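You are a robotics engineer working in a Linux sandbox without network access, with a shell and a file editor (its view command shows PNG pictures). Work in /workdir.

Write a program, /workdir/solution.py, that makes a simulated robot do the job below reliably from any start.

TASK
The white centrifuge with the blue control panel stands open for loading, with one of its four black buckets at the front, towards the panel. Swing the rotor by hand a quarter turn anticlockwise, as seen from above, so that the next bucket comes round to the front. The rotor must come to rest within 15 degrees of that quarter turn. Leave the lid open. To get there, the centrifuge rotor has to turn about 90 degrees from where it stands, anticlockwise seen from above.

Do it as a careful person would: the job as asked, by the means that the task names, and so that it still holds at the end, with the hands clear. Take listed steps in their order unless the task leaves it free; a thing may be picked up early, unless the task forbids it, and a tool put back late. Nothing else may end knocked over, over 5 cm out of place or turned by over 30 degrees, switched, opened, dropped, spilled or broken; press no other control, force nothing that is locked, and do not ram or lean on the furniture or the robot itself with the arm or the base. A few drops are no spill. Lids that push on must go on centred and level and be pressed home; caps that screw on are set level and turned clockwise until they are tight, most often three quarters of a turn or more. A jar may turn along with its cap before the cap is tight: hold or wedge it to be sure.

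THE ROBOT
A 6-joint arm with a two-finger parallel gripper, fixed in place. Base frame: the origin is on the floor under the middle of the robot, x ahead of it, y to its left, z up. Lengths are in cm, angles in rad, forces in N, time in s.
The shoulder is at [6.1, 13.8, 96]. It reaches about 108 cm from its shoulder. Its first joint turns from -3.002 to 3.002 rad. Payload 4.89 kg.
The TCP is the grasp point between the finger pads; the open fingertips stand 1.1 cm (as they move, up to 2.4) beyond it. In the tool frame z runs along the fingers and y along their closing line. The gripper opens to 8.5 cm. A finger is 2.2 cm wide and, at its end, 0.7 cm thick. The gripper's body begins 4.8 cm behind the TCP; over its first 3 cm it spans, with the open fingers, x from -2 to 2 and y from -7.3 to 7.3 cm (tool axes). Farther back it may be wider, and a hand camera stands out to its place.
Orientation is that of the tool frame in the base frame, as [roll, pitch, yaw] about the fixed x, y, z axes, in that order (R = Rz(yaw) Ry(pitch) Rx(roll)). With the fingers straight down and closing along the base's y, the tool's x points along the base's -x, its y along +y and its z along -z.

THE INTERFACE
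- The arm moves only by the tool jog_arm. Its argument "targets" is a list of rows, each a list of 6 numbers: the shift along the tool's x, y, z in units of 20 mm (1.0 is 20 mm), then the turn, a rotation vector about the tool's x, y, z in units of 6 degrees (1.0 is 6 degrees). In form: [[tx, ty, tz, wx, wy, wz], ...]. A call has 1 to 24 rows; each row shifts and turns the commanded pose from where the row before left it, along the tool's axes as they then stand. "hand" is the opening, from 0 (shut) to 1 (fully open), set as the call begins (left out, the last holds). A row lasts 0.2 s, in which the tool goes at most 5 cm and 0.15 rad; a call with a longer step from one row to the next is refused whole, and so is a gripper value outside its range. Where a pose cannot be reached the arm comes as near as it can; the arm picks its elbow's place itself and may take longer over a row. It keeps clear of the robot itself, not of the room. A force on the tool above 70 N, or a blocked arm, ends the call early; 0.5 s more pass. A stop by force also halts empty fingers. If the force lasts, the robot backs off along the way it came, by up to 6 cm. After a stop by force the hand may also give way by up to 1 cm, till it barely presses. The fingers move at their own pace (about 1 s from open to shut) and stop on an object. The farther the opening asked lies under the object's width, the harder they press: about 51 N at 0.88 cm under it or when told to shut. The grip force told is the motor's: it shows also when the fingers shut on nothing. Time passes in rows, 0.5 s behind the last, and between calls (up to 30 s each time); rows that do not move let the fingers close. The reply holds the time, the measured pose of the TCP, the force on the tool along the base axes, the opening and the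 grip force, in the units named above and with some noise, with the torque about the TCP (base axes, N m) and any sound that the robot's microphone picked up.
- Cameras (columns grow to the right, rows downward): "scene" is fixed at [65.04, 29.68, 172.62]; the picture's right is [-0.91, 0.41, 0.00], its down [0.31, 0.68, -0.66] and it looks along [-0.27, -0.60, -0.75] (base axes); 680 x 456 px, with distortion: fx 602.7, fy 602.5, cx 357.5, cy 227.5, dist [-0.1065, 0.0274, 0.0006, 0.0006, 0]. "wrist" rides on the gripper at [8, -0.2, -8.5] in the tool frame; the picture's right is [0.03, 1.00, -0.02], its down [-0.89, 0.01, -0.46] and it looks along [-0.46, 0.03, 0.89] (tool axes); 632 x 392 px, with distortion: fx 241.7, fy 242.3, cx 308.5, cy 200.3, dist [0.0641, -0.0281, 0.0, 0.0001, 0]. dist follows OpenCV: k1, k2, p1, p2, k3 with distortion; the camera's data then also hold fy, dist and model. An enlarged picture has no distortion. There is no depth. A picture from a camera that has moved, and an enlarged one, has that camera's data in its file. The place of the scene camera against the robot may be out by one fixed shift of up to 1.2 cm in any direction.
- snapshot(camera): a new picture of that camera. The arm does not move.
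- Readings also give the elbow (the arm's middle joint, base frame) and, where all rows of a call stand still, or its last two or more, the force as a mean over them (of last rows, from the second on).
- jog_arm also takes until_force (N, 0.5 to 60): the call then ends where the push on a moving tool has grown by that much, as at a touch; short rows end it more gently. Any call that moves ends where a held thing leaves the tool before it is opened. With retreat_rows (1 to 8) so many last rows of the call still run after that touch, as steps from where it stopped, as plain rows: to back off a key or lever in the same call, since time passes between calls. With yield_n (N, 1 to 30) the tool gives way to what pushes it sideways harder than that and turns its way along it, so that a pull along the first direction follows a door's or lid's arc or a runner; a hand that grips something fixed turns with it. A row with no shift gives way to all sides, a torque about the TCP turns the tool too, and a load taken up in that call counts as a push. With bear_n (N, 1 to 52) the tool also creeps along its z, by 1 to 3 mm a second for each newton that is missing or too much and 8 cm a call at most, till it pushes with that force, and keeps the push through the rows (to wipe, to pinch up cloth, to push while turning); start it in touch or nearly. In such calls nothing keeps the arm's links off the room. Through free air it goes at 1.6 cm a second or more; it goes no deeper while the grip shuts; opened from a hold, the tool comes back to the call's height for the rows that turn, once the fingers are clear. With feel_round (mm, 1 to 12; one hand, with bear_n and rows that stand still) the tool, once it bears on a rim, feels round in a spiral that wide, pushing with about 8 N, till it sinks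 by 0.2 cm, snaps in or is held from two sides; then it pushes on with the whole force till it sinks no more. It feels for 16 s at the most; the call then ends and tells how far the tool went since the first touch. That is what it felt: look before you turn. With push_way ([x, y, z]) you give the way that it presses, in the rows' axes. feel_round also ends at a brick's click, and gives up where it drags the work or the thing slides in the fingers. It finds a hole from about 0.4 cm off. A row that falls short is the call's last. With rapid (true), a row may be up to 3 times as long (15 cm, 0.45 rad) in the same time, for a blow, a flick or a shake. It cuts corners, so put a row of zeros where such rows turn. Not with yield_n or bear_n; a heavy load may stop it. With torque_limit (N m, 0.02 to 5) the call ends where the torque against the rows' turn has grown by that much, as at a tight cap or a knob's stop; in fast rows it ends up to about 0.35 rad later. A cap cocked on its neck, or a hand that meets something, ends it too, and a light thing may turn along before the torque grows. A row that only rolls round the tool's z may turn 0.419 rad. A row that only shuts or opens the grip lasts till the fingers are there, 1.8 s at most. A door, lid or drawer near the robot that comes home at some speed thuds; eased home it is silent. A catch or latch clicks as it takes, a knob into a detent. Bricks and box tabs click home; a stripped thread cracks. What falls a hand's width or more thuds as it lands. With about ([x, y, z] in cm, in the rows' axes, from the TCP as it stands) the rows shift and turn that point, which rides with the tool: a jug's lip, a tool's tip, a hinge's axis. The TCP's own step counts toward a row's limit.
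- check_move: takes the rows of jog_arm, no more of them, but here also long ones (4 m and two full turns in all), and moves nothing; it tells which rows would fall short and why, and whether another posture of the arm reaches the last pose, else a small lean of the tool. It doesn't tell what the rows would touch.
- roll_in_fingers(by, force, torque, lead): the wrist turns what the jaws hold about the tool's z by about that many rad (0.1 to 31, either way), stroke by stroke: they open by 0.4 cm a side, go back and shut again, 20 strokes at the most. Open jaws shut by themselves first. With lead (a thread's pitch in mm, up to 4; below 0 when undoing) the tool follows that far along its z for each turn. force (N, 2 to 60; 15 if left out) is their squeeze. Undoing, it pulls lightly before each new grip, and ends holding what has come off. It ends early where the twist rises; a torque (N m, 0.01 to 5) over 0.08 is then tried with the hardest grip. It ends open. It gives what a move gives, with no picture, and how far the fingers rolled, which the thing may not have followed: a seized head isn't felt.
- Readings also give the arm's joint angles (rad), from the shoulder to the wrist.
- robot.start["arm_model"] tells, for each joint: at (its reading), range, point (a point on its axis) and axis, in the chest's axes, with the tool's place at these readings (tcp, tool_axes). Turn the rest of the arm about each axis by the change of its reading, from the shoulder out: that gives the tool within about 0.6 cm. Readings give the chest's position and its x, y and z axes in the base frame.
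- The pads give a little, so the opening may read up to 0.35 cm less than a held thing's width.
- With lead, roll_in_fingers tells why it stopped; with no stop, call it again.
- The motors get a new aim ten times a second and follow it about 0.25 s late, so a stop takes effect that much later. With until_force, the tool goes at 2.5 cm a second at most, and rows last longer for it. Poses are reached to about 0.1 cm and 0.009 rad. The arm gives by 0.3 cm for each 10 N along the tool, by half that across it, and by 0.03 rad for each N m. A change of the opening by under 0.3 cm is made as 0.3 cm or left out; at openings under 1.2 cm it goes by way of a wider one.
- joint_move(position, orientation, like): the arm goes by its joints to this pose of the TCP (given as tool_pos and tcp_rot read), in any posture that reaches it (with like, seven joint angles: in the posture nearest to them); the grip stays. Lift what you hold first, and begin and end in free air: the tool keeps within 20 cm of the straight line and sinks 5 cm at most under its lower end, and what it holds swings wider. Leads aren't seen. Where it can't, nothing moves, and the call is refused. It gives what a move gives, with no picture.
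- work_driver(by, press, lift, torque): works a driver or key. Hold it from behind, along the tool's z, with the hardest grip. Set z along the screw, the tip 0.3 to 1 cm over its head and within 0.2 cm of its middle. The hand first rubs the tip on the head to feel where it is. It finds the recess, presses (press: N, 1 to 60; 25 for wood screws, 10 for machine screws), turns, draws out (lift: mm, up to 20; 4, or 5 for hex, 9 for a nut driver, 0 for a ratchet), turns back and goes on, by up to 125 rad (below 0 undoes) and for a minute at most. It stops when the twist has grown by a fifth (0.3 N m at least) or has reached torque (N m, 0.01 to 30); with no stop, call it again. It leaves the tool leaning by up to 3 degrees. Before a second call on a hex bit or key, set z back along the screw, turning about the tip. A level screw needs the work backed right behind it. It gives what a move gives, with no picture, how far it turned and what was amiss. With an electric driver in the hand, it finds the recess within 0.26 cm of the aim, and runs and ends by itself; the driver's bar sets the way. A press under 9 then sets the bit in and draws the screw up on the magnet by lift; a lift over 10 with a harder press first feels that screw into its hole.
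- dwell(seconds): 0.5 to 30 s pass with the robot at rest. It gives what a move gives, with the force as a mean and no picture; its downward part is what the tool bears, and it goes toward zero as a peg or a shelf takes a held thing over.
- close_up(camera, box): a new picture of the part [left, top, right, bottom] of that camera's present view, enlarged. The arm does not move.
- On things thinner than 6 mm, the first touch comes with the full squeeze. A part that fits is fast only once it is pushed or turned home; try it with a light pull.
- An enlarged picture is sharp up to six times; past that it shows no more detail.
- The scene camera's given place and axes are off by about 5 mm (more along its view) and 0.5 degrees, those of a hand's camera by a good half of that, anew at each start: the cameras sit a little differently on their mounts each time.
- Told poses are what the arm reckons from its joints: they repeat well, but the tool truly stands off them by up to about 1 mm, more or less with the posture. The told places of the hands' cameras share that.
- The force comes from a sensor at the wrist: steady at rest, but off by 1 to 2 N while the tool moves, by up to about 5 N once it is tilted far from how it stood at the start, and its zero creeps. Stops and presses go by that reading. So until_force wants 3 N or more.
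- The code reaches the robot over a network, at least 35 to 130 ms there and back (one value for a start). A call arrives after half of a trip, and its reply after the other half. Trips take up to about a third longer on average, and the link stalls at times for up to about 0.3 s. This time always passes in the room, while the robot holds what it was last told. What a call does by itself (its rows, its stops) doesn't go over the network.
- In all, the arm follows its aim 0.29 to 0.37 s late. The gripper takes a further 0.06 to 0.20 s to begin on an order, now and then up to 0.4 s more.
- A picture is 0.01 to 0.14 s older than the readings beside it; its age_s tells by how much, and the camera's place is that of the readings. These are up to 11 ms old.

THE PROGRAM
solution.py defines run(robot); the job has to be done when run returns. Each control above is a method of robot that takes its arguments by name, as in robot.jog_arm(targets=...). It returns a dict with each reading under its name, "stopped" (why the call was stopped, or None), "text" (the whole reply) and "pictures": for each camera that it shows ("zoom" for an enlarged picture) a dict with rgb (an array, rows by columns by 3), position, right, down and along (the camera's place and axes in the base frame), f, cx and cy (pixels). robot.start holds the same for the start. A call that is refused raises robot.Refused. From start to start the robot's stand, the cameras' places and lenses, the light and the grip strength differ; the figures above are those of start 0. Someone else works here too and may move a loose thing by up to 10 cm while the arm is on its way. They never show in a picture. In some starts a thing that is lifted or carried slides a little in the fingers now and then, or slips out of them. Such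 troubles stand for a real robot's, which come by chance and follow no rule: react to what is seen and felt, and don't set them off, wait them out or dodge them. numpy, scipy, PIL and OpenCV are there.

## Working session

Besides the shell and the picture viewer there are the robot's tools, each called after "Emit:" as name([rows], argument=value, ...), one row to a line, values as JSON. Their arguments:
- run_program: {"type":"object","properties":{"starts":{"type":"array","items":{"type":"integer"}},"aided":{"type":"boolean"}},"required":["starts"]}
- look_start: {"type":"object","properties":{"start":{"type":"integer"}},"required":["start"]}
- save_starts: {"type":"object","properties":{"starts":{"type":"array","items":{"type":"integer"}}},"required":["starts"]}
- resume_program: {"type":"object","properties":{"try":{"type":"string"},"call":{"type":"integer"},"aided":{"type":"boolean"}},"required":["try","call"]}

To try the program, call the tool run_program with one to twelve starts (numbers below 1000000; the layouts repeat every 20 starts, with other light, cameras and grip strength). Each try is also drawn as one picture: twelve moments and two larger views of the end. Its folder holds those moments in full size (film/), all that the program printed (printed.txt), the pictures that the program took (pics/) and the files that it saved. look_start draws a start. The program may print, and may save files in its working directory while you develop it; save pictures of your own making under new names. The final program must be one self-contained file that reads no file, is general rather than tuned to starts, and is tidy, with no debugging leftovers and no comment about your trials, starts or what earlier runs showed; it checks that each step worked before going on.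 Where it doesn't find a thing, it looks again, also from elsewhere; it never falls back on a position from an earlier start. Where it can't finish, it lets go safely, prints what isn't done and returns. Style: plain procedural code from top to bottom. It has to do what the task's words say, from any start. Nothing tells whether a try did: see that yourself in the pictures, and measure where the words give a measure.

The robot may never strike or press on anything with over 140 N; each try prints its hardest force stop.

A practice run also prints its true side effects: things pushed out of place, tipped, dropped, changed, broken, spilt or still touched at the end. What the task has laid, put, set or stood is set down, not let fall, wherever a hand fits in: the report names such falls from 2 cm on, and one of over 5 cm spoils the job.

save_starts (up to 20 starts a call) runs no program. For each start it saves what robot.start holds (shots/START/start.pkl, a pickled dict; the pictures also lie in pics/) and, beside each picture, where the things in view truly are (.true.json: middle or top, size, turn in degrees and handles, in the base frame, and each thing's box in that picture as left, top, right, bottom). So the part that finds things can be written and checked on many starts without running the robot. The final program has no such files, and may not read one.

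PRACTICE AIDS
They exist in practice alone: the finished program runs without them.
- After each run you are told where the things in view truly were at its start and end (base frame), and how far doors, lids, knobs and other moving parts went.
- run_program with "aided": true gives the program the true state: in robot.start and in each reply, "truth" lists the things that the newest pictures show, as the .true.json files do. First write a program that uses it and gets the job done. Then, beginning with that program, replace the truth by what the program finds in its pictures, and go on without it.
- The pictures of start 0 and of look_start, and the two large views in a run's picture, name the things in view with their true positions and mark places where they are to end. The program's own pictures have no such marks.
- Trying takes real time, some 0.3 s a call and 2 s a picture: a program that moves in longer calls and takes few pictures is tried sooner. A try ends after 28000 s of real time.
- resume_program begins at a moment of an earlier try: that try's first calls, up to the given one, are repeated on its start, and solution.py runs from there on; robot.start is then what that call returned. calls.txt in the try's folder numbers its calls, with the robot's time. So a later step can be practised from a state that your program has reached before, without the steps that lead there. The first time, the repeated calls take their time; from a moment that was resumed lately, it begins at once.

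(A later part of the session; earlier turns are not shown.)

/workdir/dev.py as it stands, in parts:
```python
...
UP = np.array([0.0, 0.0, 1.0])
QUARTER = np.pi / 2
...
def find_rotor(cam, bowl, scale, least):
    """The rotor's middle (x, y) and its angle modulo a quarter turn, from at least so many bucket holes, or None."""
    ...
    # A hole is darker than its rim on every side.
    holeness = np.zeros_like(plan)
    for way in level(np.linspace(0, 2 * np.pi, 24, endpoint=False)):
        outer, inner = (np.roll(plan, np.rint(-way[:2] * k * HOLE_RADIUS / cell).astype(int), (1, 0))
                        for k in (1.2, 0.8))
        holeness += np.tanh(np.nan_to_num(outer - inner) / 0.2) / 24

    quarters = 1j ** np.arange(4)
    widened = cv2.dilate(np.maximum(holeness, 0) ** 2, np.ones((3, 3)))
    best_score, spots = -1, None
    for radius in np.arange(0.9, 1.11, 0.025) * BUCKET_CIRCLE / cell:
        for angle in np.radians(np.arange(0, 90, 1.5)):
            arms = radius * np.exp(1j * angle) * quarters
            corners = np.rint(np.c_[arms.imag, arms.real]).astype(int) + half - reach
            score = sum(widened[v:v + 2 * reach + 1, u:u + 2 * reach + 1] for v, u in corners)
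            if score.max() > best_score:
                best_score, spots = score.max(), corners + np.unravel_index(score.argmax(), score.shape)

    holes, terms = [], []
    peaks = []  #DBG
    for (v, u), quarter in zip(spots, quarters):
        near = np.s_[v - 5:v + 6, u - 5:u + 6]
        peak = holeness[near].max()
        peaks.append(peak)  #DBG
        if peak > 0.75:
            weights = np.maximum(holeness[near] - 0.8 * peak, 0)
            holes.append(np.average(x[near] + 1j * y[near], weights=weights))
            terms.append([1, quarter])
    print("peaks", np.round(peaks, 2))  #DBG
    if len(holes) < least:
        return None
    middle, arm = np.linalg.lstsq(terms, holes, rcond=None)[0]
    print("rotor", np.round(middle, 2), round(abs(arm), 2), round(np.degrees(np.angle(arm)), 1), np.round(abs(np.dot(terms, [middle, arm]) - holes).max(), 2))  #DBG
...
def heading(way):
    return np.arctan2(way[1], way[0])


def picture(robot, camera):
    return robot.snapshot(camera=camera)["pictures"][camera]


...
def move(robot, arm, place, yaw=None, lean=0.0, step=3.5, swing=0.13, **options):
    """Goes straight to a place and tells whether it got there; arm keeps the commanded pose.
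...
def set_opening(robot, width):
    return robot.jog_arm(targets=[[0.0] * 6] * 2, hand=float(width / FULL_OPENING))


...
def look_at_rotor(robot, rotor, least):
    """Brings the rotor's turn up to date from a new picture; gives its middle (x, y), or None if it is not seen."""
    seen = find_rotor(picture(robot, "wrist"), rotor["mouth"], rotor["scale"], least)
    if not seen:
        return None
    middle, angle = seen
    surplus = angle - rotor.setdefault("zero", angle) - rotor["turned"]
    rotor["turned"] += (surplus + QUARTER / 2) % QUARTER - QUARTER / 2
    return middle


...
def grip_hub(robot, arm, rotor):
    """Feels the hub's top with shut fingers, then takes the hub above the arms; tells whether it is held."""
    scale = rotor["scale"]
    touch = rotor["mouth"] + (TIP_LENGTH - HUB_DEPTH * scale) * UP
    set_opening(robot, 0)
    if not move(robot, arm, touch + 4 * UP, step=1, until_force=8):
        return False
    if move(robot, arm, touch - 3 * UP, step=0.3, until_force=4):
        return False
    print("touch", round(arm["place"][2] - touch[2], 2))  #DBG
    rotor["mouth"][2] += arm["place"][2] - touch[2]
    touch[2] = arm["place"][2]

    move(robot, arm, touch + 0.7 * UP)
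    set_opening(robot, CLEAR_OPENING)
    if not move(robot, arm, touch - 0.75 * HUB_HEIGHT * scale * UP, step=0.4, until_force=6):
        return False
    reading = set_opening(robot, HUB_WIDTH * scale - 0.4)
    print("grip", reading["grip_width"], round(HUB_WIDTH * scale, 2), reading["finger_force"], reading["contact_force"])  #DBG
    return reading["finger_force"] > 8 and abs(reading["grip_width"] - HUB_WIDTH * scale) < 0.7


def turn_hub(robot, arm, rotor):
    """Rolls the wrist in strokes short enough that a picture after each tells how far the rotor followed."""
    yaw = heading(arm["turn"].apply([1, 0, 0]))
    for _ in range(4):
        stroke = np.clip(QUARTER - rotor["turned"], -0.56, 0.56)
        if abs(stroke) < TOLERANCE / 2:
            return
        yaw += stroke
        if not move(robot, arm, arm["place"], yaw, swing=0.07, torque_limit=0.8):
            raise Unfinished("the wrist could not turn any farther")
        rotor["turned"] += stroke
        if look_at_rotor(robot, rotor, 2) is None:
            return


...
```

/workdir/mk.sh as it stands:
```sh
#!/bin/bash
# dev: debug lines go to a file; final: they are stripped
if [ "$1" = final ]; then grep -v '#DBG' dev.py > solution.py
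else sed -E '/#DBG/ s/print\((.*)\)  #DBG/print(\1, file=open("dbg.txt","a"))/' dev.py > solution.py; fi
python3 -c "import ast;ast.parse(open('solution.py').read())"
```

View /workdir/pics/midturn.png

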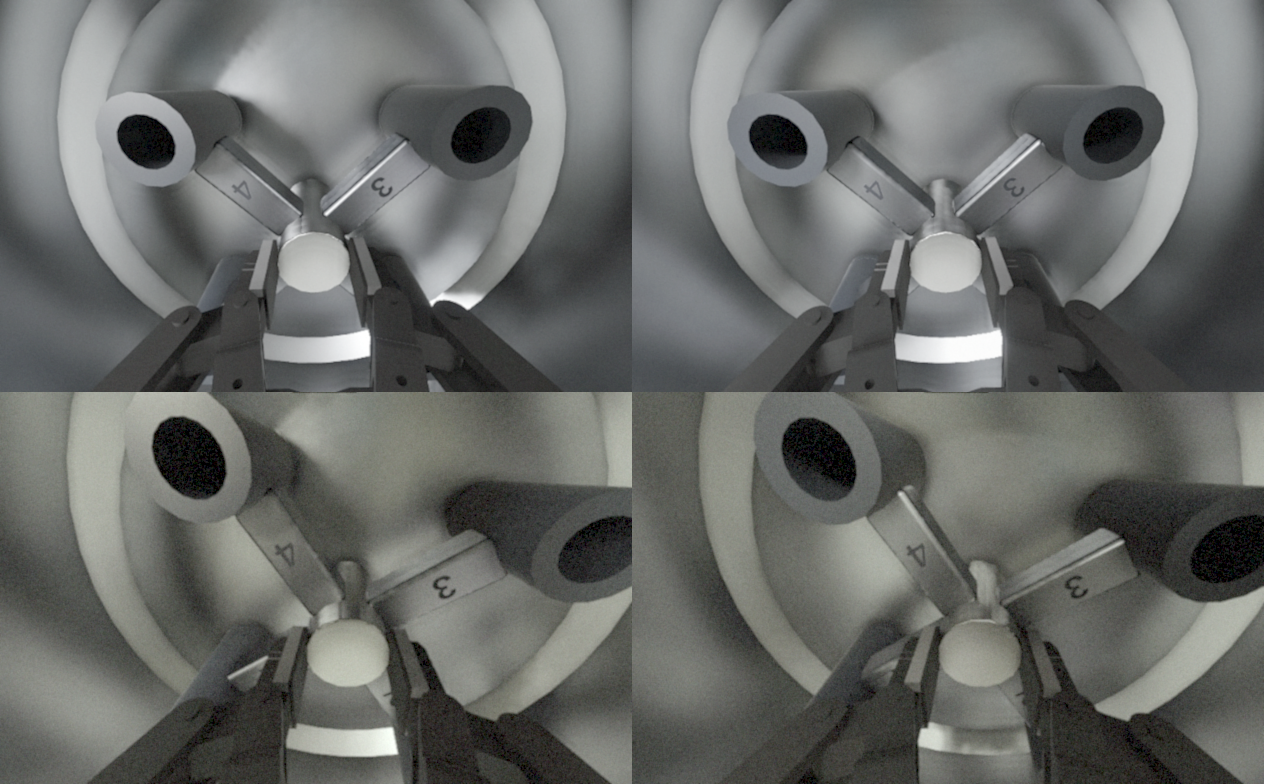

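```bash
cd /workdir && cp dev.py v2.py && python3 - <<'E'
s=open('dev.py').read()
s=s.replace("np.maximum(holeness, 0) ** 2","np.maximum(holeness, 0) ** 6").replace("if peak > 0.75:","if peak > 0.85:")
s=s.replace('''    set_opening(robot, 0)
    if not move(robot, arm, touch + 4 * UP, step=1, until_force=8):
''','''
    # Midway between two buckets the camera sees both, and the fingers stand between the rotor's arms.
    yaw = camera_side(arm)
    yaw += off_quarter(rotor["zero"] + rotor["turned"] + QUARTER / 2 - yaw)
    set_opening(robot, 0)
    if not move(robot, arm, touch + 4 * UP, yaw, step=1, until_force=8):
''')
s=s.replace('''    surplus = angle - rotor.setdefault("zero", angle) - rotor["turned"]
    rotor["turned"] += (surplus + QUARTER / 2) % QUARTER - QUARTER / 2
''','''    rotor["turned"] += off_quarter(angle - rotor.setdefault("zero", angle) - rotor["turned"])
''')
s=s.replace('''    yaw = heading(arm["turn"].apply([1, 0, 0]))
''','''    yaw = camera_side(arm)
''')
s=s.replace('''def picture(robot, camera):''','''def off_quarter(angle):
    """How far the angle lies from the nearest whole number of quarter turns."""
    return (angle + QUARTER / 2) % QUARTER - QUARTER / 2


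def camera_side(arm):
    return heading(arm["turn"].apply([1, 0, 0]))


def picture(robot, camera):''')
open('dev.py','w').write(s)
E
cat > t5.py <<'E'
import sys,glob,json,re,cv2,numpy as np,dev
for d in sorted(glob.glob(sys.argv[1])):
    t=open(d+'/dbg.txt').read()
    m=re.search(r'bowl \[(.*?)\] ([\d.]+)',t); b=np.array(m[1].split(),float); sc=float(m[2])
    ax=np.array(re.search(r'axis \[(.*?)\]',t)[1].split(),float); ax[2]+=float(re.search(r'touch (\S+)',t)[1])
    print('==',d)
    for k,f in enumerate(sorted(glob.glob(d+'/pics/*wrist.png'))[2:]):
        c={a:(np.array(v) if isinstance(v,list) else v) for a,v in json.load(open(f[:-3]+'json')).items()}
        c['rgb']=cv2.imread(f)[...,::-1]
        dev.find_rotor(c,b if k<2 else ax,sc,2)
E
python3 t5.py 'runs/017_*' | tr '\n' ' ' | sed 's/==/\n==/g; s/peaks/|/g'
```

```text
== runs/017_start0 | [0.99 1.   1.   1.  ] rotor (0.07+0.02j) 8.6 45.6 0.01 | [1. 1. 1. 1.] rotor (0.25-0.26j) 8.61 45.6 0.02 | [1.   1.   0.38 0.36] rotor (0.42+0.02j) 8.8 78.0 0.0 | [0.34 1.   1.   0.19] rotor (0.33+0.26j) 8.81 20.3 0.0 | [0.36 1.   1.   0.32] rotor (0.22+0.38j) 8.83 45.5 0.0 | [0.99 1.   1.   1.  ] rotor (0.11+0.24j) 8.69 45.7 0.03 
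== runs/017_start1 | [1. 1. 1. 1.] rotor (-0.13-0.1j) 8.68 47.4 0.01 | [1. 1. 1. 1.] rotor (0.2-0.28j) 8.69 47.5 0.02 | [1.   1.   0.56 0.35] rotor (0.54+0.02j) 9.06 79.7 0.0 | [0.25 1.   1.   0.5 ] rotor (0.44+0.26j) 9.05 21.5 0.0 | [0.29 1.   1.   0.31] rotor (0.3+0.45j) 9.05 47.7 0.0 | [1. 1. 1. 1.] rotor (0.02+0.27j) 8.77 47.8 0.01 
== runs/017_start2 | [1. 1. 1. 1.] rotor (-0.09+0.43j) 8.75 45.7 0.02 | [1. 1. 1. 1.] rotor (-0.13-0.12j) 8.76 45.8 0.03 | [1.   1.   0.26 0.12] rotor (0.26+0.13j) 8.45 77.9 0.0 | [0.07 1.   1.   0.28] rotor (0.17+0.23j) 8.45 19.9 0.0 | [0.08 1.   1.   0.1 ] rotor (0.02+0.28j) 8.44 45.9 0.0 | [0.97 1.   1.   0.93] rotor (0.05+0.26j) 8.42 45.8 0.06 
== runs/017_start3 | [1. 1. 1. 1.] rotor (0.02+0.16j) 8.75 38.9 0.03 | [1. 1. 1. 1.] rotor (-0.36+0.03j) 8.75 38.9 0.03 | [1.   1.   0.57 0.21] rotor (0.22-0.57j) 9.17 71.0 0.0 | [0.2  1.   1.   0.54] rotor (0.43-0.41j) 9.15 13.0 0.0 | [0.14 1.   1.   0.37] rotor (0.58-0.14j) 9.19 39.3 0.0 | [1. 1. 1. 1.] rotor (0.21-0.15j) 8.75 39.4 0.03 
== runs/017_start4 | [1. 1. 1. 1.] rotor (0.09+0.48j) 8.72 47.4 0.02 | [1. 1. 1. 1.] rotor (-0.26-0.22j) 8.74 47.4 0.03 | [1.   1.   0.57 0.17] rotor (0.38-0.21j) 8.61 79.9 0.0 | [0.24 1.   1.   0.51] rotor (0.44+0.01j) 8.6 21.8 0.0 | [0.15 1.   1.   0.41] rotor (0.44+0.2j) 8.63 47.6 0.0 | [1. 1. 1. 1.] rotor (0.38+0.12j) 8.55 47.6 0.02 
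== runs/017_start5 | [1. 1. 1. 1.] rotor (-0.14+0.19j) 8.62 51.7 0.01 | [1. 1. 1. 1.] rotor (0.14-0.42j) 8.64 51.7 0.02 | [1.   1.   0.51 0.24] rotor (0.62+0.02j) 8.81 83.9 0.0 | [0.14 1.   1.   0.46] rotor (0.5+0.33j) 8.8 26.1 0.0 | [0.18 1.   1.   0.31] rotor (0.32+0.54j) 8.8 52.1 0.0 | [1. 1. 1. 1.] rotor (0.22+0.46j) 8.68 52.1 0.02 
== runs/017_start8 | [1. 1. 1. 1.] rotor (-0.22+0.09j) 8.67 47.8 0.03 | [1. 1. 1. 1.] rotor (0.02-0.18j) 8.68 47.9 0.02 | [0.78 1.   0.45 0.25] | [0.11 0.79 1.   0.39] | [0.39 0.73 1.   0.35] | [1. 1. 1. 1.] rotor (0.14+0.28j) 8.8 48.5 0.01 
== runs/017_start9 | [0.99 1.   1.   1.  ] rotor (-0.46+0.88j) 8.73 40.1 0.02 | [1. 1. 1. 1.] rotor (-0.57-0.74j) 8.73 40.1 0.04 | [1.   1.   0.55 0.32] rotor (0.94-0.13j) 8.46 72.4 0.0 | [0.27 1.   1.   0.47] rotor (0.88+0.38j) 8.47 14.4 0.0 | [0.19 1.   1.   0.44] rotor (0.66+0.72j) 8.46 40.3 0.0 | [0.99 1.   1.   1.  ] rotor (0.67+0.71j) 8.42 40.4 0.05 
```

```bash
cd /workdir && ./mk.sh
```

```text
(no output)
```

Emit:
run_program(starts=[8,11,12,13,14,15,16,18,19,57])

```text
start 8: the program ran to its end; ended at 45 s after 26 calls; force stops 0; side effects: none; picture: runs/018_start8/film.png
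truly, at the start (base frame, cm): centrifuge rotor middle [58.4, -32.6, 106.0], turned to -0.0 degrees (shut 0.0, open 360.0); centrifuge stop key middle [26.7, -27.6, 108.0], slid to -0.0 (shut 0.0, open 0.3); water bath heat dial middle [12.1, -60.6, 101.2], turned to -0.0 degrees (shut 0.0, open 170.0); centrifuge start key middle [30.2, -23.7, 108.0], slid to -0.0 (shut 0.0, open 0.3); water bath power switch middle [8.7, -64.6, 100.9], turned to -11.0 degrees (shut -11.0, open 11.0); water bath middle [27.9, -70.5, 103.3], turned -132.0 degrees; centrifuge middle [55.0, -29.6, 106.5], turned -132.0 degrees
truly, at the end (base frame, cm): centrifuge rotor middle [58.4, -32.6, 106.0], turned to 90.5 degrees (shut 0.0, open 360.0); centrifuge middle [55.0, -29.6, 106.5], turned -132.0 degrees; centrifuge start key middle [30.2, -23.7, 108.0], slid to -0.0 (shut 0.0, open 0.3); centrifuge stop key middle [26.7, -27.6, 108.0], slid to -0.0 (shut 0.0, open 0.3); centrifuge time dial middle [47.8, -3.3, 108.3], turned to 0.0 degrees (shut 0.0, open 120.0); centrifuge lid middle [74.9, -47.4, 139.7], turned to 88.0 degrees (shut 0.0, open 88.0)
truly, parts that move: centrifuge rotor turns from 0 (shut) to 360 (open) degrees: -0 at the start, -0 to 90.5 on the way, 90.5 at the end; centrifuge stop key slides from 0 (shut) to 3 (open) mm: -0 at the start, -0 to -0 on the way, -0 at the end; water bath heat dial turns from 0 (shut) to 170 (open) degrees: -0 at the start, -0 to -0 on the way, -0 at the end; centrifuge start key slides from 0 (shut) to 3 (open) mm: -0 at the start, -0 to -0 on the way, -0 at the end; water bath power switch turns from -11 (shut) to 11 (open) degrees: -11 at the start, -11 to -11 on the way, -11 at the end; centrifuge lid turns from 0 (shut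) to 88 (open) degrees: 88 at the start, 88 to 88 on the way, 88 at the end; centrifuge time dial turns from 0 (shut) to 120 (open) degrees: 0 at the start, 0 to 0 on the way, 0 at the end
Done: the rotor stands 91 degrees farther anticlockwise.

start 11: the program ran to its end; ended at 40 s after 24 calls; force stops 0; side effects: none; picture: runs/018_start11/film.png
truly, at the start (base frame, cm): centrifuge rotor middle [61.3, -30.9, 105.5], turned to -0.0 degrees (shut 0.0, open 360.0); centrifuge start key middle [33.6, -21.2, 107.4], slid to -0.0 (shut 0.0, open 0.3); centrifuge stop key middle [30.0, -25.0, 107.4], slid to -0.0 (shut 0.0, open 0.3); centrifuge time dial middle [51.7, -1.6, 107.7], turned to 0.0 degrees (shut 0.0, open 120.0); centrifuge middle [58.0, -27.9, 105.9], turned -134.0 degrees
truly, at the end (base frame, cm): centrifuge rotor middle [61.3, -30.9, 105.5], turned to 89.9 degrees (shut 0.0, open 360.0); centrifuge start key middle [33.6, -21.2, 107.4], slid to -0.0 (shut 0.0, open 0.3); centrifuge middle [58.0, -27.9, 105.9], turned -134.0 degrees; centrifuge stop key middle [30.0, -25.0, 107.4], slid to -0.0 (shut 0.0, open 0.3); centrifuge time dial middle [51.7, -1.6, 107.7], turned to 0.0 degrees (shut 0.0, open 120.0); centrifuge lid middle [77.2, -46.1, 138.9], turned to 88.0 degrees (shut 0.0, open 88.0)
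truly, parts that move: centrifuge rotor turns from 0 (shut) to 360 (open) degrees: -0 at the start, -0 to 89.9 on the way, 89.9 at the end; centrifuge start key slides from 0 (shut) to 3 (open) mm: -0 at the start, -0 to -0 on the way, -0 at the end; centrifuge stop key slides from 0 (shut) to 3 (open) mm: -0 at the start, -0 to -0 on the way, -0 at the end; centrifuge time dial turns from 0 (shut) to 120 (open) degrees: 0 at the start, 0 to 0 on the way, 0 at the end; centrifuge lid turns from 0 (shut) to 88 (open) degrees: 88 at the start, 88 to 88 on the way, 88 at the end
Done: the rotor stands 90 degrees farther anticlockwise.

start 12: the program ran to its end; ended at 41 s after 24 calls; force stops 0; side effects: none; picture: runs/018_start12/film.png
truly, at the start (base frame, cm): centrifuge rotor middle [59.0, -32.1, 106.8], turned to -0.0 degrees (shut 0.0, open 360.0); centrifuge time dial middle [49.3, -2.6, 109.1], turned to 0.0 degrees (shut 0.0, open 120.0); centrifuge start key middle [31.1, -22.5, 108.8], slid to -0.0 (shut 0.0, open 0.3); centrifuge middle [55.8, -29.1, 107.2], turned -133.0 degrees
truly, at the end (base frame, cm): centrifuge rotor middle [59.0, -32.1, 106.8], turned to 90.3 degrees (shut 0.0, open 360.0); centrifuge middle [55.8, -29.1, 107.2], turned -133.0 degrees; centrifuge start key middle [31.1, -22.5, 108.8], slid to -0.0 (shut 0.0, open 0.3); centrifuge time dial middle [49.3, -2.6, 109.1], turned to 0.0 degrees (shut 0.0, open 120.0); centrifuge lid middle [75.2, -47.4, 140.5], turned to 88.0 degrees (shut 0.0, open 88.0)
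truly, parts that move: centrifuge rotor turns from 0 (shut) to 360 (open) degrees: -0 at the start, -0 to 90.3 on the way, 90.3 at the end; centrifuge time dial turns from 0 (shut) to 120 (open) degrees: 0 at the start, 0 to 0 on the way, 0 at the end; centrifuge start key slides from 0 (shut) to 3 (open) mm: -0 at the start, -0 to -0 on the way, -0 at the end; centrifuge lid turns from 0 (shut) to 88 (open) degrees: 88 at the start, 88 to 88 on the way, 88 at the end
Done: the rotor stands 90 degrees farther anticlockwise.

start 13: the program ran to its end; ended at 40 s after 24 calls; force stops 0; side effects: none; picture: runs/018_start13/film.png
truly, at the start (base frame, cm): centrifuge rotor middle [56.3, -36.9, 97.7], turned to -0.0 degrees (shut 0.0, open 360.0); centrifuge stop key middle [27.2, -31.8, 99.5], slid to -0.0 (shut 0.0, open 0.2); water bath heat dial middle [13.2, -61.9, 93.3], turned to 0.0 degrees (shut 0.0, open 170.0); water bath power switch middle [10.0, -65.6, 93.0], turned to -11.0 degrees (shut -11.0, open 11.0); tube cap middle [-7.4, -68.3, 99.4], turned -133.0 degrees; water bath middle [27.6, -71.4, 95.2], turned -133.0 degrees; centrifuge middle [53.3, -34.1, 98.1], turned -133.0 degrees; sample tube middle [-7.4, -68.3, 93.9], turned -133.0 degrees; tube cap middle [-7.2, -73.7, 99.4], turned -133.0 degrees
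truly, at the end (base frame, cm): centrifuge rotor middle [56.3, -36.9, 97.7], turned to 90.3 degrees (shut 0.0, open 360.0); centrifuge start key middle [30.5, -28.2, 99.5], slid to -0.0 (shut 0.0, open 0.2); centrifuge middle [53.3, -34.1, 98.1], turned -133.0 degrees; centrifuge stop key middle [27.2, -31.8, 99.5], slid to -0.0 (shut 0.0, open 0.2); centrifuge time dial middle [47.1, -9.7, 99.8], turned to 0.0 degrees (shut 0.0, open 120.0); centrifuge lid middle [71.3, -50.8, 128.8], turned to 88.0 degrees (shut 0.0, open 88.0)
truly, parts that move: centrifuge rotor turns from 0 (shut) to 360 (open) degrees: -0 at the start, -0 to 90.3 on the way, 90.3 at the end; centrifuge stop key slides from 0 (shut) to 2 (open) mm: -0 at the start, -0 to -0 on the way, -0 at the end; water bath heat dial turns from 0 (shut) to 170 (open) degrees: 0 at the start, 0 to 0 on the way, 0 at the end; water bath power switch turns from -11 (shut) to 11 (open) degrees: -11 at the start, -11 to -11 on the way, -11 at the end; centrifuge time dial turns from 0 (shut) to 120 (open) degrees: 0 at the start, 0 to 0 on the way, 0 at the end; centrifuge lid turns from 0 (shut) to 88 (open) degrees: 88 at the start, 88 to 88 on the way, 88 at the end; centrifuge start key slides from 0 (shut) to 2 (open) mm: -0 at the start, -0 to -0 on the way, -0 at the end
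Done: the rotor stands 90 degrees farther anticlockwise.

start 14: the program ran to its end; ended at 39 s after 23 calls; force stops 0; side effects: none; picture: runs/018_start14/film.png
truly, at the start (base frame, cm): centrifuge rotor middle [56.7, -34.7, 96.4], turned to -0.0 degrees (shut 0.0, open 360.0); centrifuge time dial middle [47.5, -8.0, 98.5], turned to 0.0 degrees (shut 0.0, open 120.0); centrifuge middle [53.7, -31.9, 96.8], turned -132.0 degrees; centrifuge start key middle [31.3, -26.3, 98.2], slid to -0.0 (shut 0.0, open 0.2)
truly, at the end (base frame, cm): centrifuge rotor middle [56.7, -34.7, 96.4], turned to 90.4 degrees (shut 0.0, open 360.0); centrifuge start key middle [31.3, -26.3, 98.2], slid to -0.0 (shut 0.0, open 0.2); centrifuge middle [53.7, -31.9, 96.8], turned -132.0 degrees; centrifuge time dial middle [47.5, -8.0, 98.5], turned to 0.0 degrees (shut 0.0, open 120.0); centrifuge lid middle [71.6, -48.2, 126.9], turned to 88.0 degrees (shut 0.0, open 88.0)
truly, parts that move: centrifuge rotor turns from 0 (shut) to 360 (open) degrees: -0 at the start, -0 to 90.4 on the way, 90.4 at the end; centrifuge time dial turns from 0 (shut) to 120 (open) degrees: 0 at the start, 0 to 0 on the way, 0 at the end; centrifuge start key slides from 0 (shut) to 2 (open) mm: -0 at the start, -0 to -0 on the way, -0 at the end; centrifuge lid turns from 0 (shut) to 88 (open) degrees: 88 at the start, 88 to 88 on the way, 88 at the end
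Done: the rotor stands 90 degrees farther anticlockwise.

start 15: the program ran to its end; ended at 42 s after 24 calls; force stops 0; side effects: none; picture: runs/018_start15/film.png
truly, at the start (base frame, cm): centrifuge rotor middle [58.1, -36.6, 108.1], turned to -0.0 degrees (shut 0.0, open 360.0); centrifuge time dial middle [51.7, -5.6, 110.5], turned to 0.0 degrees (shut 0.0, open 120.0); centrifuge start key middle [31.0, -23.5, 110.1], slid to -0.0 (shut 0.0, open 0.3); centrifuge stop key middle [26.9, -27.0, 110.1], slid to -0.0 (shut 0.0, open 0.3)
truly, at the end (base frame, cm): centrifuge rotor middle [58.1, -36.6, 108.1], turned to 89.9 degrees (shut 0.0, open 360.0); centrifuge middle [55.2, -33.1, 108.6], turned -140.0 degrees; centrifuge start key middle [31.0, -23.5, 110.1], slid to -0.0 (shut 0.0, open 0.3); centrifuge stop key middle [26.9, -27.0, 110.1], slid to -0.0 (shut 0.0, open 0.3); centrifuge time dial middle [51.7, -5.6, 110.5], turned to 0.0 degrees (shut 0.0, open 120.0); centrifuge lid middle [72.6, -53.8, 142.4], turned to 88.0 degrees (shut 0.0, open 88.0)
truly, parts that move: centrifuge rotor turns from 0 (shut) to 360 (open) degrees: -0 at the start, -0 to 89.9 on the way, 89.9 at the end; centrifuge time dial turns from 0 (shut) to 120 (open) degrees: 0 at the start, 0 to 0 on the way, 0 at the end; centrifuge start key slides from 0 (shut) to 3 (open) mm: -0 at the start, -0 to -0 on the way, -0 at the end; centrifuge stop key slides from 0 (shut) to 3 (open) mm: -0 at the start, -0 to -0 on the way, -0 at the end; centrifuge lid turns from 0 (shut) to 88 (open) degrees: 88 at the start, 88 to 88 on the way, 88 at the end
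Done: the rotor stands 90 degrees farther anticlockwise.

start 16: the program ran to its end; ended at 39 s after 24 calls; force stops 0; side effects: none; picture: runs/018_start16/film.png
truly, at the start (base frame, cm): centrifuge rotor middle [54.6, -34.3, 104.5], turned to -0.0 degrees (shut 0.0, open 360.0); centrifuge stop key middle [23.5, -27.8, 106.5], slid to -0.0 (shut 0.0, open 0.3); centrifuge start key middle [27.1, -24.1, 106.5], slid to -0.0 (shut 0.0, open 0.3); centrifuge middle [51.5, -31.2, 105.0], turned -135.0 degrees; water bath middle [22.6, -70.5, 101.8], turned -135.0 degrees; centrifuge time dial middle [45.6, -4.8, 106.8], turned to 0.0 degrees (shut 0.0, open 120.0)
truly, at the end (base frame, cm): centrifuge rotor middle [54.6, -34.3, 104.5], turned to 90.3 degrees (shut 0.0, open 360.0); centrifuge middle [51.5, -31.2, 105.0], turned -135.0 degrees; centrifuge start key middle [27.1, -24.1, 106.5], slid to -0.0 (shut 0.0, open 0.3); centrifuge stop key middle [23.5, -27.8, 106.5], slid to -0.0 (shut 0.0, open 0.3); centrifuge time dial middle [45.6, -4.8, 106.8], turned to 0.0 degrees (shut 0.0, open 120.0); centrifuge lid middle [70.3, -49.8, 138.0], turned to 88.0 degrees (shut 0.0, open 88.0)
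truly, parts that move: centrifuge rotor turns from 0 (shut) to 360 (open) degrees: -0 at the start, -0 to 90.3 on the way, 90.3 at the end; centrifuge stop key slides from 0 (shut) to 3 (open) mm: -0 at the start, -0 to -0 on the way, -0 at the end; centrifuge start key slides from 0 (shut) to 3 (open) mm: -0 at the start, -0 to -0 on the way, -0 at the end; centrifuge time dial turns from 0 (shut) to 120 (open) degrees: 0 at the start, 0 to 0 on the way, 0 at the end; centrifuge lid turns from 0 (shut) to 88 (open) degrees: 88 at the start, 88 to 88 on the way, 88 at the end
Done: the rotor stands 90 degrees farther anticlockwise.

start 18: the program ran to its end; ended at 39 s after 24 calls; force stops 0; side effects: none; picture: runs/018_start18/film.png
truly, at the start (base frame, cm): centrifuge rotor middle [57.0, -31.7, 107.0], turned to -0.0 degrees (shut 0.0, open 360.0); centrifuge start key middle [28.7, -22.0, 109.0], slid to -0.0 (shut 0.0, open 0.3); centrifuge stop key middle [25.0, -26.0, 109.0], slid to -0.0 (shut 0.0, open 0.3); centrifuge middle [53.7, -28.6, 107.5], turned -133.0 degrees; centrifuge time dial middle [47.0, -1.8, 109.3], turned to 0.0 degrees (shut 0.0, open 120.0); centrifuge lid middle [73.4, -47.1, 141.1], turned to 88.0 degrees (shut 0.0, open 88.0)
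truly, at the end (base frame, cm): centrifuge rotor middle [57.0, -31.7, 107.0], turned to 90.2 degrees (shut 0.0, open 360.0); centrifuge middle [53.7, -28.6, 107.5], turned -133.0 degrees; centrifuge start key middle [28.7, -22.0, 109.0], slid to -0.0 (shut 0.0, open 0.3); centrifuge stop key middle [25.0, -26.0, 109.0], slid to -0.0 (shut 0.0, open 0.3); centrifuge time dial middle [47.0, -1.8, 109.3], turned to 0.0 degrees (shut 0.0, open 120.0); centrifuge lid middle [73.4, -47.1, 141.1], turned to 88.0 degrees (shut 0.0, open 88.0)
truly, parts that move: centrifuge rotor turns from 0 (shut) to 360 (open) degrees: -0 at the start, -0 to 90.2 on the way, 90.2 at the end; centrifuge start key slides from 0 (shut) to 3 (open) mm: -0 at the start, -0 to -0 on the way, -0 at the end; centrifuge stop key slides from 0 (shut) to 3 (open) mm: -0 at the start, -0 to -0 on the way, -0 at the end; centrifuge time dial turns from 0 (shut) to 120 (open) degrees: 0 at the start, 0 to 0 on the way, 0 at the end; centrifuge lid turns from 0 (shut) to 88 (open) degrees: 88 at the start, 88 to 88 on the way, 88 at the end
Done: the rotor stands 90 degrees farther anticlockwise.

start 19: the program ran to its end; ended at 40 s after 24 calls; force stops 0; side effects: none; picture: runs/018_start19/film.png
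truly, at the start (base frame, cm): centrifuge rotor middle [59.4, -31.2, 98.4], turned to -0.0 degrees (shut 0.0, open 360.0); centrifuge time dial middle [50.4, -3.9, 100.5], turned to 0.0 degrees (shut 0.0, open 120.0); centrifuge middle [56.4, -28.4, 98.8], turned -133.0 degrees; centrifuge start key middle [33.6, -22.2, 100.2], slid to -0.0 (shut 0.0, open 0.2)
truly, at the end (base frame, cm): centrifuge rotor middle [59.4, -31.2, 98.4], turned to 90.3 degrees (shut 0.0, open 360.0); centrifuge start key middle [33.6, -22.2, 100.2], slid to -0.0 (shut 0.0, open 0.2); centrifuge middle [56.4, -28.4, 98.8], turned -133.0 degrees; centrifuge time dial middle [50.4, -3.9, 100.5], turned to 0.0 degrees (shut 0.0, open 120.0); centrifuge lid middle [74.2, -45.3, 129.5], turned to 88.0 degrees (shut 0.0, open 88.0)
truly, parts that move: centrifuge rotor turns from 0 (shut) to 360 (open) degrees: -0 at the start, -0 to 90.3 on the way, 90.3 at the end; centrifuge time dial turns from 0 (shut) to 120 (open) degrees: 0 at the start, 0 to 0 on the way, 0 at the end; centrifuge start key slides from 0 (shut) to 2 (open) mm: -0 at the start, -0 to -0 on the way, -0 at the end; centrifuge lid turns from 0 (shut) to 88 (open) degrees: 88 at the start, 88 to 88 on the way, 88 at the end
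Done: the rotor stands 90 degrees farther anticlockwise.

start 57: the program ran to its end; ended at 39 s after 23 calls; force stops 0; side effects: none; picture: runs/018_start57/film.png
truly, at the start (base frame, cm): centrifuge rotor middle [55.6, -36.9, 94.0], turned to -0.0 degrees (shut 0.0, open 360.0); water bath heat dial middle [14.1, -60.2, 89.8], turned to 0.0 degrees (shut 0.0, open 170.0); water bath power switch middle [11.0, -63.6, 89.5], turned to -11.0 degrees (shut -11.0, open 11.0); tube cap middle [-5.6, -66.1, 95.2], turned -134.0 degrees; centrifuge stop key middle [27.9, -31.6, 95.7], slid to -0.0 (shut 0.0, open 0.2); tube cap middle [-5.5, -71.1, 95.2], turned -134.0 degrees; sample tube middle [-5.6, -66.1, 90.2], turned -134.0 degrees; centrifuge start key middle [31.1, -28.3, 95.7], slid to -0.0 (shut 0.0, open 0.2); tube cap middle [-10.5, -71.2, 95.2], turned -134.0 degrees; sample tube middle [-5.5, -71.1, 90.2], turned -134.0 degrees; sample tube middle [-10.5, -71.2, 90.2], turned -134.0 degrees; water bath middle [27.8, -69.4, 91.6], turned -134.0 degrees; tube cap middle [-10.4, -76.2, 95.2], turned -134.0 degrees; orange tube rack middle [-8.0, -71.2, 87.4], turned -134.0 degrees; sample tube middle [-10.4, -76.2, 90.2], turned -134.0 degrees; vortex mixer power switch middle [2.5, -83.1, 91.0], turned to -11.0 degrees (shut -11.0, open 11.0)
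truly, at the end (base frame, cm): centrifuge rotor middle [55.6, -36.9, 94.0], turned to 90.0 degrees (shut 0.0, open 360.0); centrifuge start key middle [31.1, -28.3, 95.7], slid to -0.0 (shut 0.0, open 0.2); centrifuge middle [52.8, -34.2, 94.4], turned -134.0 degrees; centrifuge stop key middle [27.9, -31.6, 95.7], slid to -0.0 (shut 0.0, open 0.2); centrifuge time dial middle [47.2, -10.9, 96.0], turned to 0.0 degrees (shut 0.0, open 120.0); centrifuge lid middle [69.7, -50.4, 123.6], turned to 88.0 degrees (shut 0.0, open 88.0)
truly, parts that move: centrifuge rotor turns from 0 (shut) to 360 (open) degrees: -0 at the start, -0 to 90 on the way, 90 at the end; water bath heat dial turns from 0 (shut) to 170 (open) degrees: 0 at the start, 0 to 0 on the way, 0 at the end; water bath power switch turns from -11 (shut) to 11 (open) degrees: -11 at the start, -11 to -11 on the way, -11 at the end; centrifuge stop key slides from 0 (shut) to 2 (open) mm: -0 at the start, -0 to -0 on the way, -0 at the end; centrifuge start key slides from 0 (shut) to 2 (open) mm: -0 at the start, -0 to -0 on the way, -0 at the end; vortex mixer power switch turns from -11 (shut) to 11 (open) degrees: -11 at the start, -11 to -11 on the way, -11 at the end; centrifuge lid turns from 0 (shut) to 88 (open) degrees: 88 at the start, 88 to 88 on the way, 88 at the end; centrifuge time dial turns from 0 (shut) to 120 (open) degrees: 0 at the start, 0 to 0 on the way, 0 at the end
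Done: the rotor stands 90 degrees farther anticlockwise.
```

```bash
cd /workdir && for s in 8 11 12 13 14 15 16 18 19 57; do echo == $s; grep -v -e move -e rotor runs/018_start$s/dbg.txt | tr '\n' '|' | sed 's/peaks//g; s/  */ /g'; echo; done; python3 - <<'E'
import json
for i in (17,37,77,117):
    for c in ('scene','wrist'):
        T=json.load(open(f'/workdir/shots/{i}/pics/000_{c}.true.json'))['things']
        print(i,c,[(t['name'],{k:v for k,v in t.items() if k not in('name','box')}) for t in T if t['name'] in('centrifuge lid','centrifuge rotor')])
E
```

```text
== 8
gasket 0.68|gasket 0.77|bowl [ 58.5 -32.54 118.03] 1.056 0.39| [1. 1. 1. 1.]| [1. 1. 1. 1.]|axis [ 58.28 -32.55 118.03] 0.4|touch -0.23|grip 3.81 3.7 52.4 [1.0, 2.2, 0.3]| [1. 1. 0.25 0.46]| [0.38 1. 1. 0.14]| [0.25 0.99 1. 0.22]| [1. 1. 1. 1.]|
== 11
gasket 0.92|gasket 0.72|bowl [ 61.45 -30.71 117.59] 1.031 0.51| [1. 1. 1. 1.]| [1. 1. 1. 1.]|axis [ 61.27 -30.95 117.59] 0.43|touch -0.61|grip 3.77 3.61 19.0 [0.3, 0.0, 1.3]| [1. 1. 0.25 0.27]| [0.3 1. 1. 0.12]| [0.19 1. 1. 0.12]| [1. 1. 1. 1.]|
== 12
gasket 0.88|gasket 0.73|bowl [ 59.24 -31.82 118.66] 1.039 0.65| [1. 1. 1. 1.]| [1. 1. 1. 1.]|axis [ 59.08 -32.11 118.66] 0.55|touch -0.18|grip 3.8 3.64 46.1 [-1.9, 0.3, 1.2]| [1. 1. 0.22 0.08]| [-0.03 1. 1. 0.27]| [0.01 1. 1. 0.17]| [1. 1. 1. 1.]|
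== 13
gasket 0.72|gasket 0.72|bowl [ 56.84 -36.48 108.85] 0.972 1.1| [1. 1. 1. 1.]| [1. 1. 1. 1.]|axis [ 56.3 -36.91 108.85] 0.91|touch -0.2|grip 3.49 3.4 36.0 [0.6, -1.1, 0.7]| [1. 1. 0.22 0.26]| [0.17 1. 1. 0.02]| [0.27 1. 1. 0.18]| [1. 1. 1. 1.]|
== 14
gasket 0.71|gasket 0.77|bowl [ 56.37 -34.5 107.35] 0.963 0.82| [1. 1. 1. 1.]| [1. 1. 1. 1.]|axis [ 56.72 -34.68 107.35] 0.51|touch -0.28|grip 3.44 3.37 42.7 [-0.5, 0.2, 2.1]| [1. 1. 0.18 0.57]| [0.44 1. 1. 0.29]| [0.21 1. 1. 0.19]| [1. 1. 1. 1.]|
== 15
gasket 0.81|gasket 0.74|bowl [ 57.9 -36.67 120.6 ] 1.049 1.55| [1. 1. 1. 1.]| [1. 1. 1. 1.]|axis [ 58.06 -36.61 120.6 ] 0.26|touch -0.62|grip 3.85 3.67 23.7 [-1.2, 0.9, 0.6]| [1. 1. 0.05 0.47]| [0.4 1. 1. 0.12]| [0.29 1. 1. 0.22]| [1. 1. 1. 1.]|
== 16
gasket 0.55|gasket 0.75|bowl [ 55.1 -34.46 116.45] 1.039 1.69| [1. 1. 1. 1.]| [1. 1. 1. 1.]|axis [ 54.65 -34.35 116.45] 0.73|touch -0.29|grip 3.76 3.63 56.9 [-1.4, 0.0, 0.1]| [1. 1. 0.04 0.2 ]| [ 0.22 1. 1. -0.02]| [0.09 1. 1. 0.14]| [1. 1. 1. 1.]|
== 18
gasket 0.82|gasket 0.78|bowl [ 57.29 -31.38 118.84] 1.061 0.66| [0.99 1. 1. 1. ]| [1. 1. 1. 1.]|axis [ 57.02 -31.66 118.84] 0.41|touch 0.0|grip 3.84 3.71 53.1 [-2.1, -0.7, 0.5]| [1. 1. 0.44 0.02]| [0.11 1. 1. 0.41]| [0.08 1. 1. 0.39]| [1. 1. 1. 1.]|
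== 19
gasket 0.93|gasket 0.75|bowl [ 59.6 -31.4 109.07] 0.972 0.35| [1. 1. 1. 1.]| [1. 1. 1. 1.]|axis [ 59.37 -31.24 109.07] 0.48|touch 0.15|grip 3.52 3.4 30.1 [2.4, 1.1, 1.4]| [1. 1. 0. 0.19]| [0.24 1. 1. 0.06]| [0.12 1. 1. 0.13]| [1. 1. 1. 1.]|
== 57
gasket 0.93|gasket 0.72|bowl [ 55.71 -36.68 104.17] 0.932 0.75| [0.99 1. 1. 1. ]| [1. 1. 1. 1.]|axis [ 55.61 -36.83 104.17] 0.09|touch 0.19|grip 3.32 3.26 42.0 [-1.9, -0.7, 0.5]| [1. 1. 0.43 0.16]| [0.09 1. 1. 0.42]| [0.14 1. 1. 0.45]| [1. 1. 1. 1.]|
17 scene [('centrifuge lid', {'centre': [48.4, -35.0, 103.1], 'handles': [[34.1, -20.8, 103.5]], 'moves': 'turns', 'axis': [0.71, 0.71, 0.0], 'pivot': [61.9, -48.4, 101.8], 'now': -0.0, 'shut_open': [0.0, 88.0]})]
17 wrist [('centrifuge lid', {'centre': [48.4, -35.0, 103.1], 'handles': [[34.1, -20.8, 103.5]], 'moves': 'turns', 'axis': [0.71, 0.71, 0.0], 'pivot': [61.9, -48.4, 101.8], 'now': -0.0, 'shut_open': [0.0, 88.0]})]
37 scene [('centrifuge lid', {'centre': [58.6, -43.7, 103.1], 'handles': [[43.3, -30.7, 103.5]], 'moves': 'turns', 'axis': [0.65, 0.76, 0.0], 'pivot': [73.1, -56.0, 101.8], 'now': -0.0, 'shut_open': [0.0, 88.0]})]
37 wrist [('centrifuge lid', {'centre': [58.6, -43.7, 103.1], 'handles': [[43.3, -30.7, 103.5]], 'moves': 'turns', 'axis': [0.65, 0.76, 0.0], 'pivot': [73.1, -56.0, 101.8], 'now': -0.0, 'shut_open': [0.0, 88.0]})]
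77 scene [('centrifuge lid', {'centre': [61.2, -41.7, 103.1], 'handles': [[48.5, -26.1, 103.5]], 'moves': 'turns', 'axis': [0.77, 0.63, 0.0], 'pivot': [73.2, -56.4, 101.8], 'now': -0.0, 'shut_open': [0.0, 88.0]})]
77 wrist [('centrifuge lid', {'centre': [61.2, -41.7, 103.1], 'handles': [[48.5, -26.1, 103.5]], 'moves': 'turns', 'axis': [0.77, 0.63, 0.0], 'pivot': [73.2, -56.4, 101.8], 'now': -0.0, 'shut_open': [0.0, 88.0]})]
117 scene []
117 wrist []
```

```bash
cd /workdir && python3 -c "
import cv2,numpy as np,pickle
I=[cv2.resize(cv2.imread(f'shots/{i}/pics/000_scene.png'),(640,430)) for i in (17,37,57,77)]
cv2.imwrite('pics/l17.png',np.vstack([np.hstack(I[:2]),np.hstack(I[2:])]))
s=pickle.load(open('shots/37/start.pkl','rb')); print(s['text'][:1500])
"
```

```text
time: 0.0
tool_pos: [55.58, -7.22, 109.96]
tcp_rot: [-3.142, 0.0, 3.142]
contact_force: [0.0, 0.0, 0.0]
moment: [0.0, 0.0, 0.0]
grip_width: 8.51
finger_force: 0.0
joint angles: [-0.415, -0.016, 0.0, 1.698, 1.682, 1.571, -0.415]
elbow: [5.7, 0.91, 138.5]
chest position: [0.0, 0.01, 95.99]
chest axes: [[1.0, 0.0, 0.0], [0.0, 1.0, 0.0], [0.0, 0.0, 1.0]]
head pan, tilt: [-0.103, 0.597]
```

View /workdir/pics/l17.png

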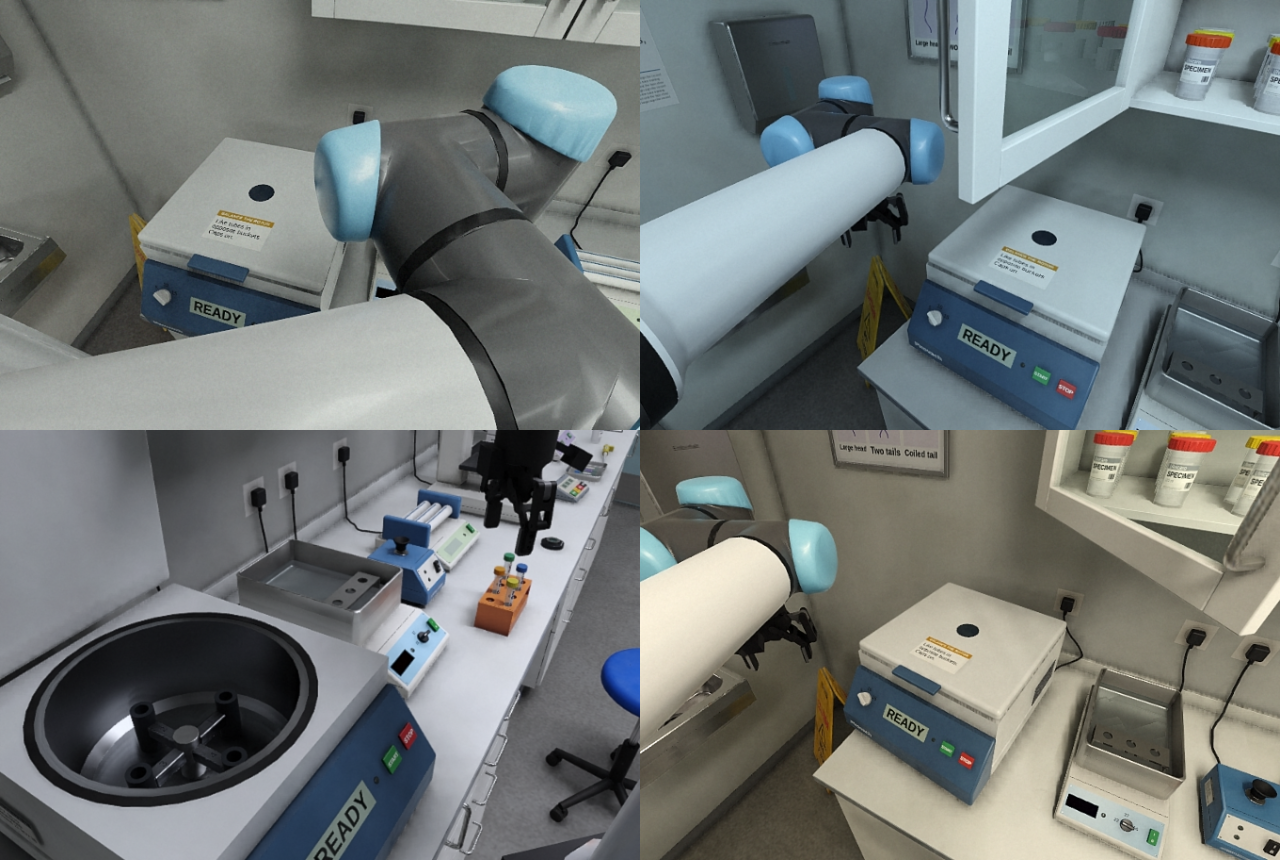

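```bash
cd /workdir && ./mk.sh && cat >> solution.py <<'E'


_fg, _gh, _fr, _n = find_gasket, grip_hub, find_rotor, {"g": 0, "h": 0, "r": 0}
def find_gasket(cam):
    _n["g"] += 1
    if _n["g"] == 1:
        _n["scene"] = np.array(cam["position"])
    return None if np.allclose(cam["position"], _n["scene"]) else _fg(cam)
def grip_hub(robot, arm, rotor):
    _n["h"] += 1
    return _gh(robot, arm, rotor) and _n["h"] > 1
def find_rotor(cam, bowl, scale, least):
    if least == 2:
        _n["r"] += 1
        if _n["r"] == 2:
            return None
    return _fr(cam, bowl, scale, least)
E
```

```text
(no output)
```

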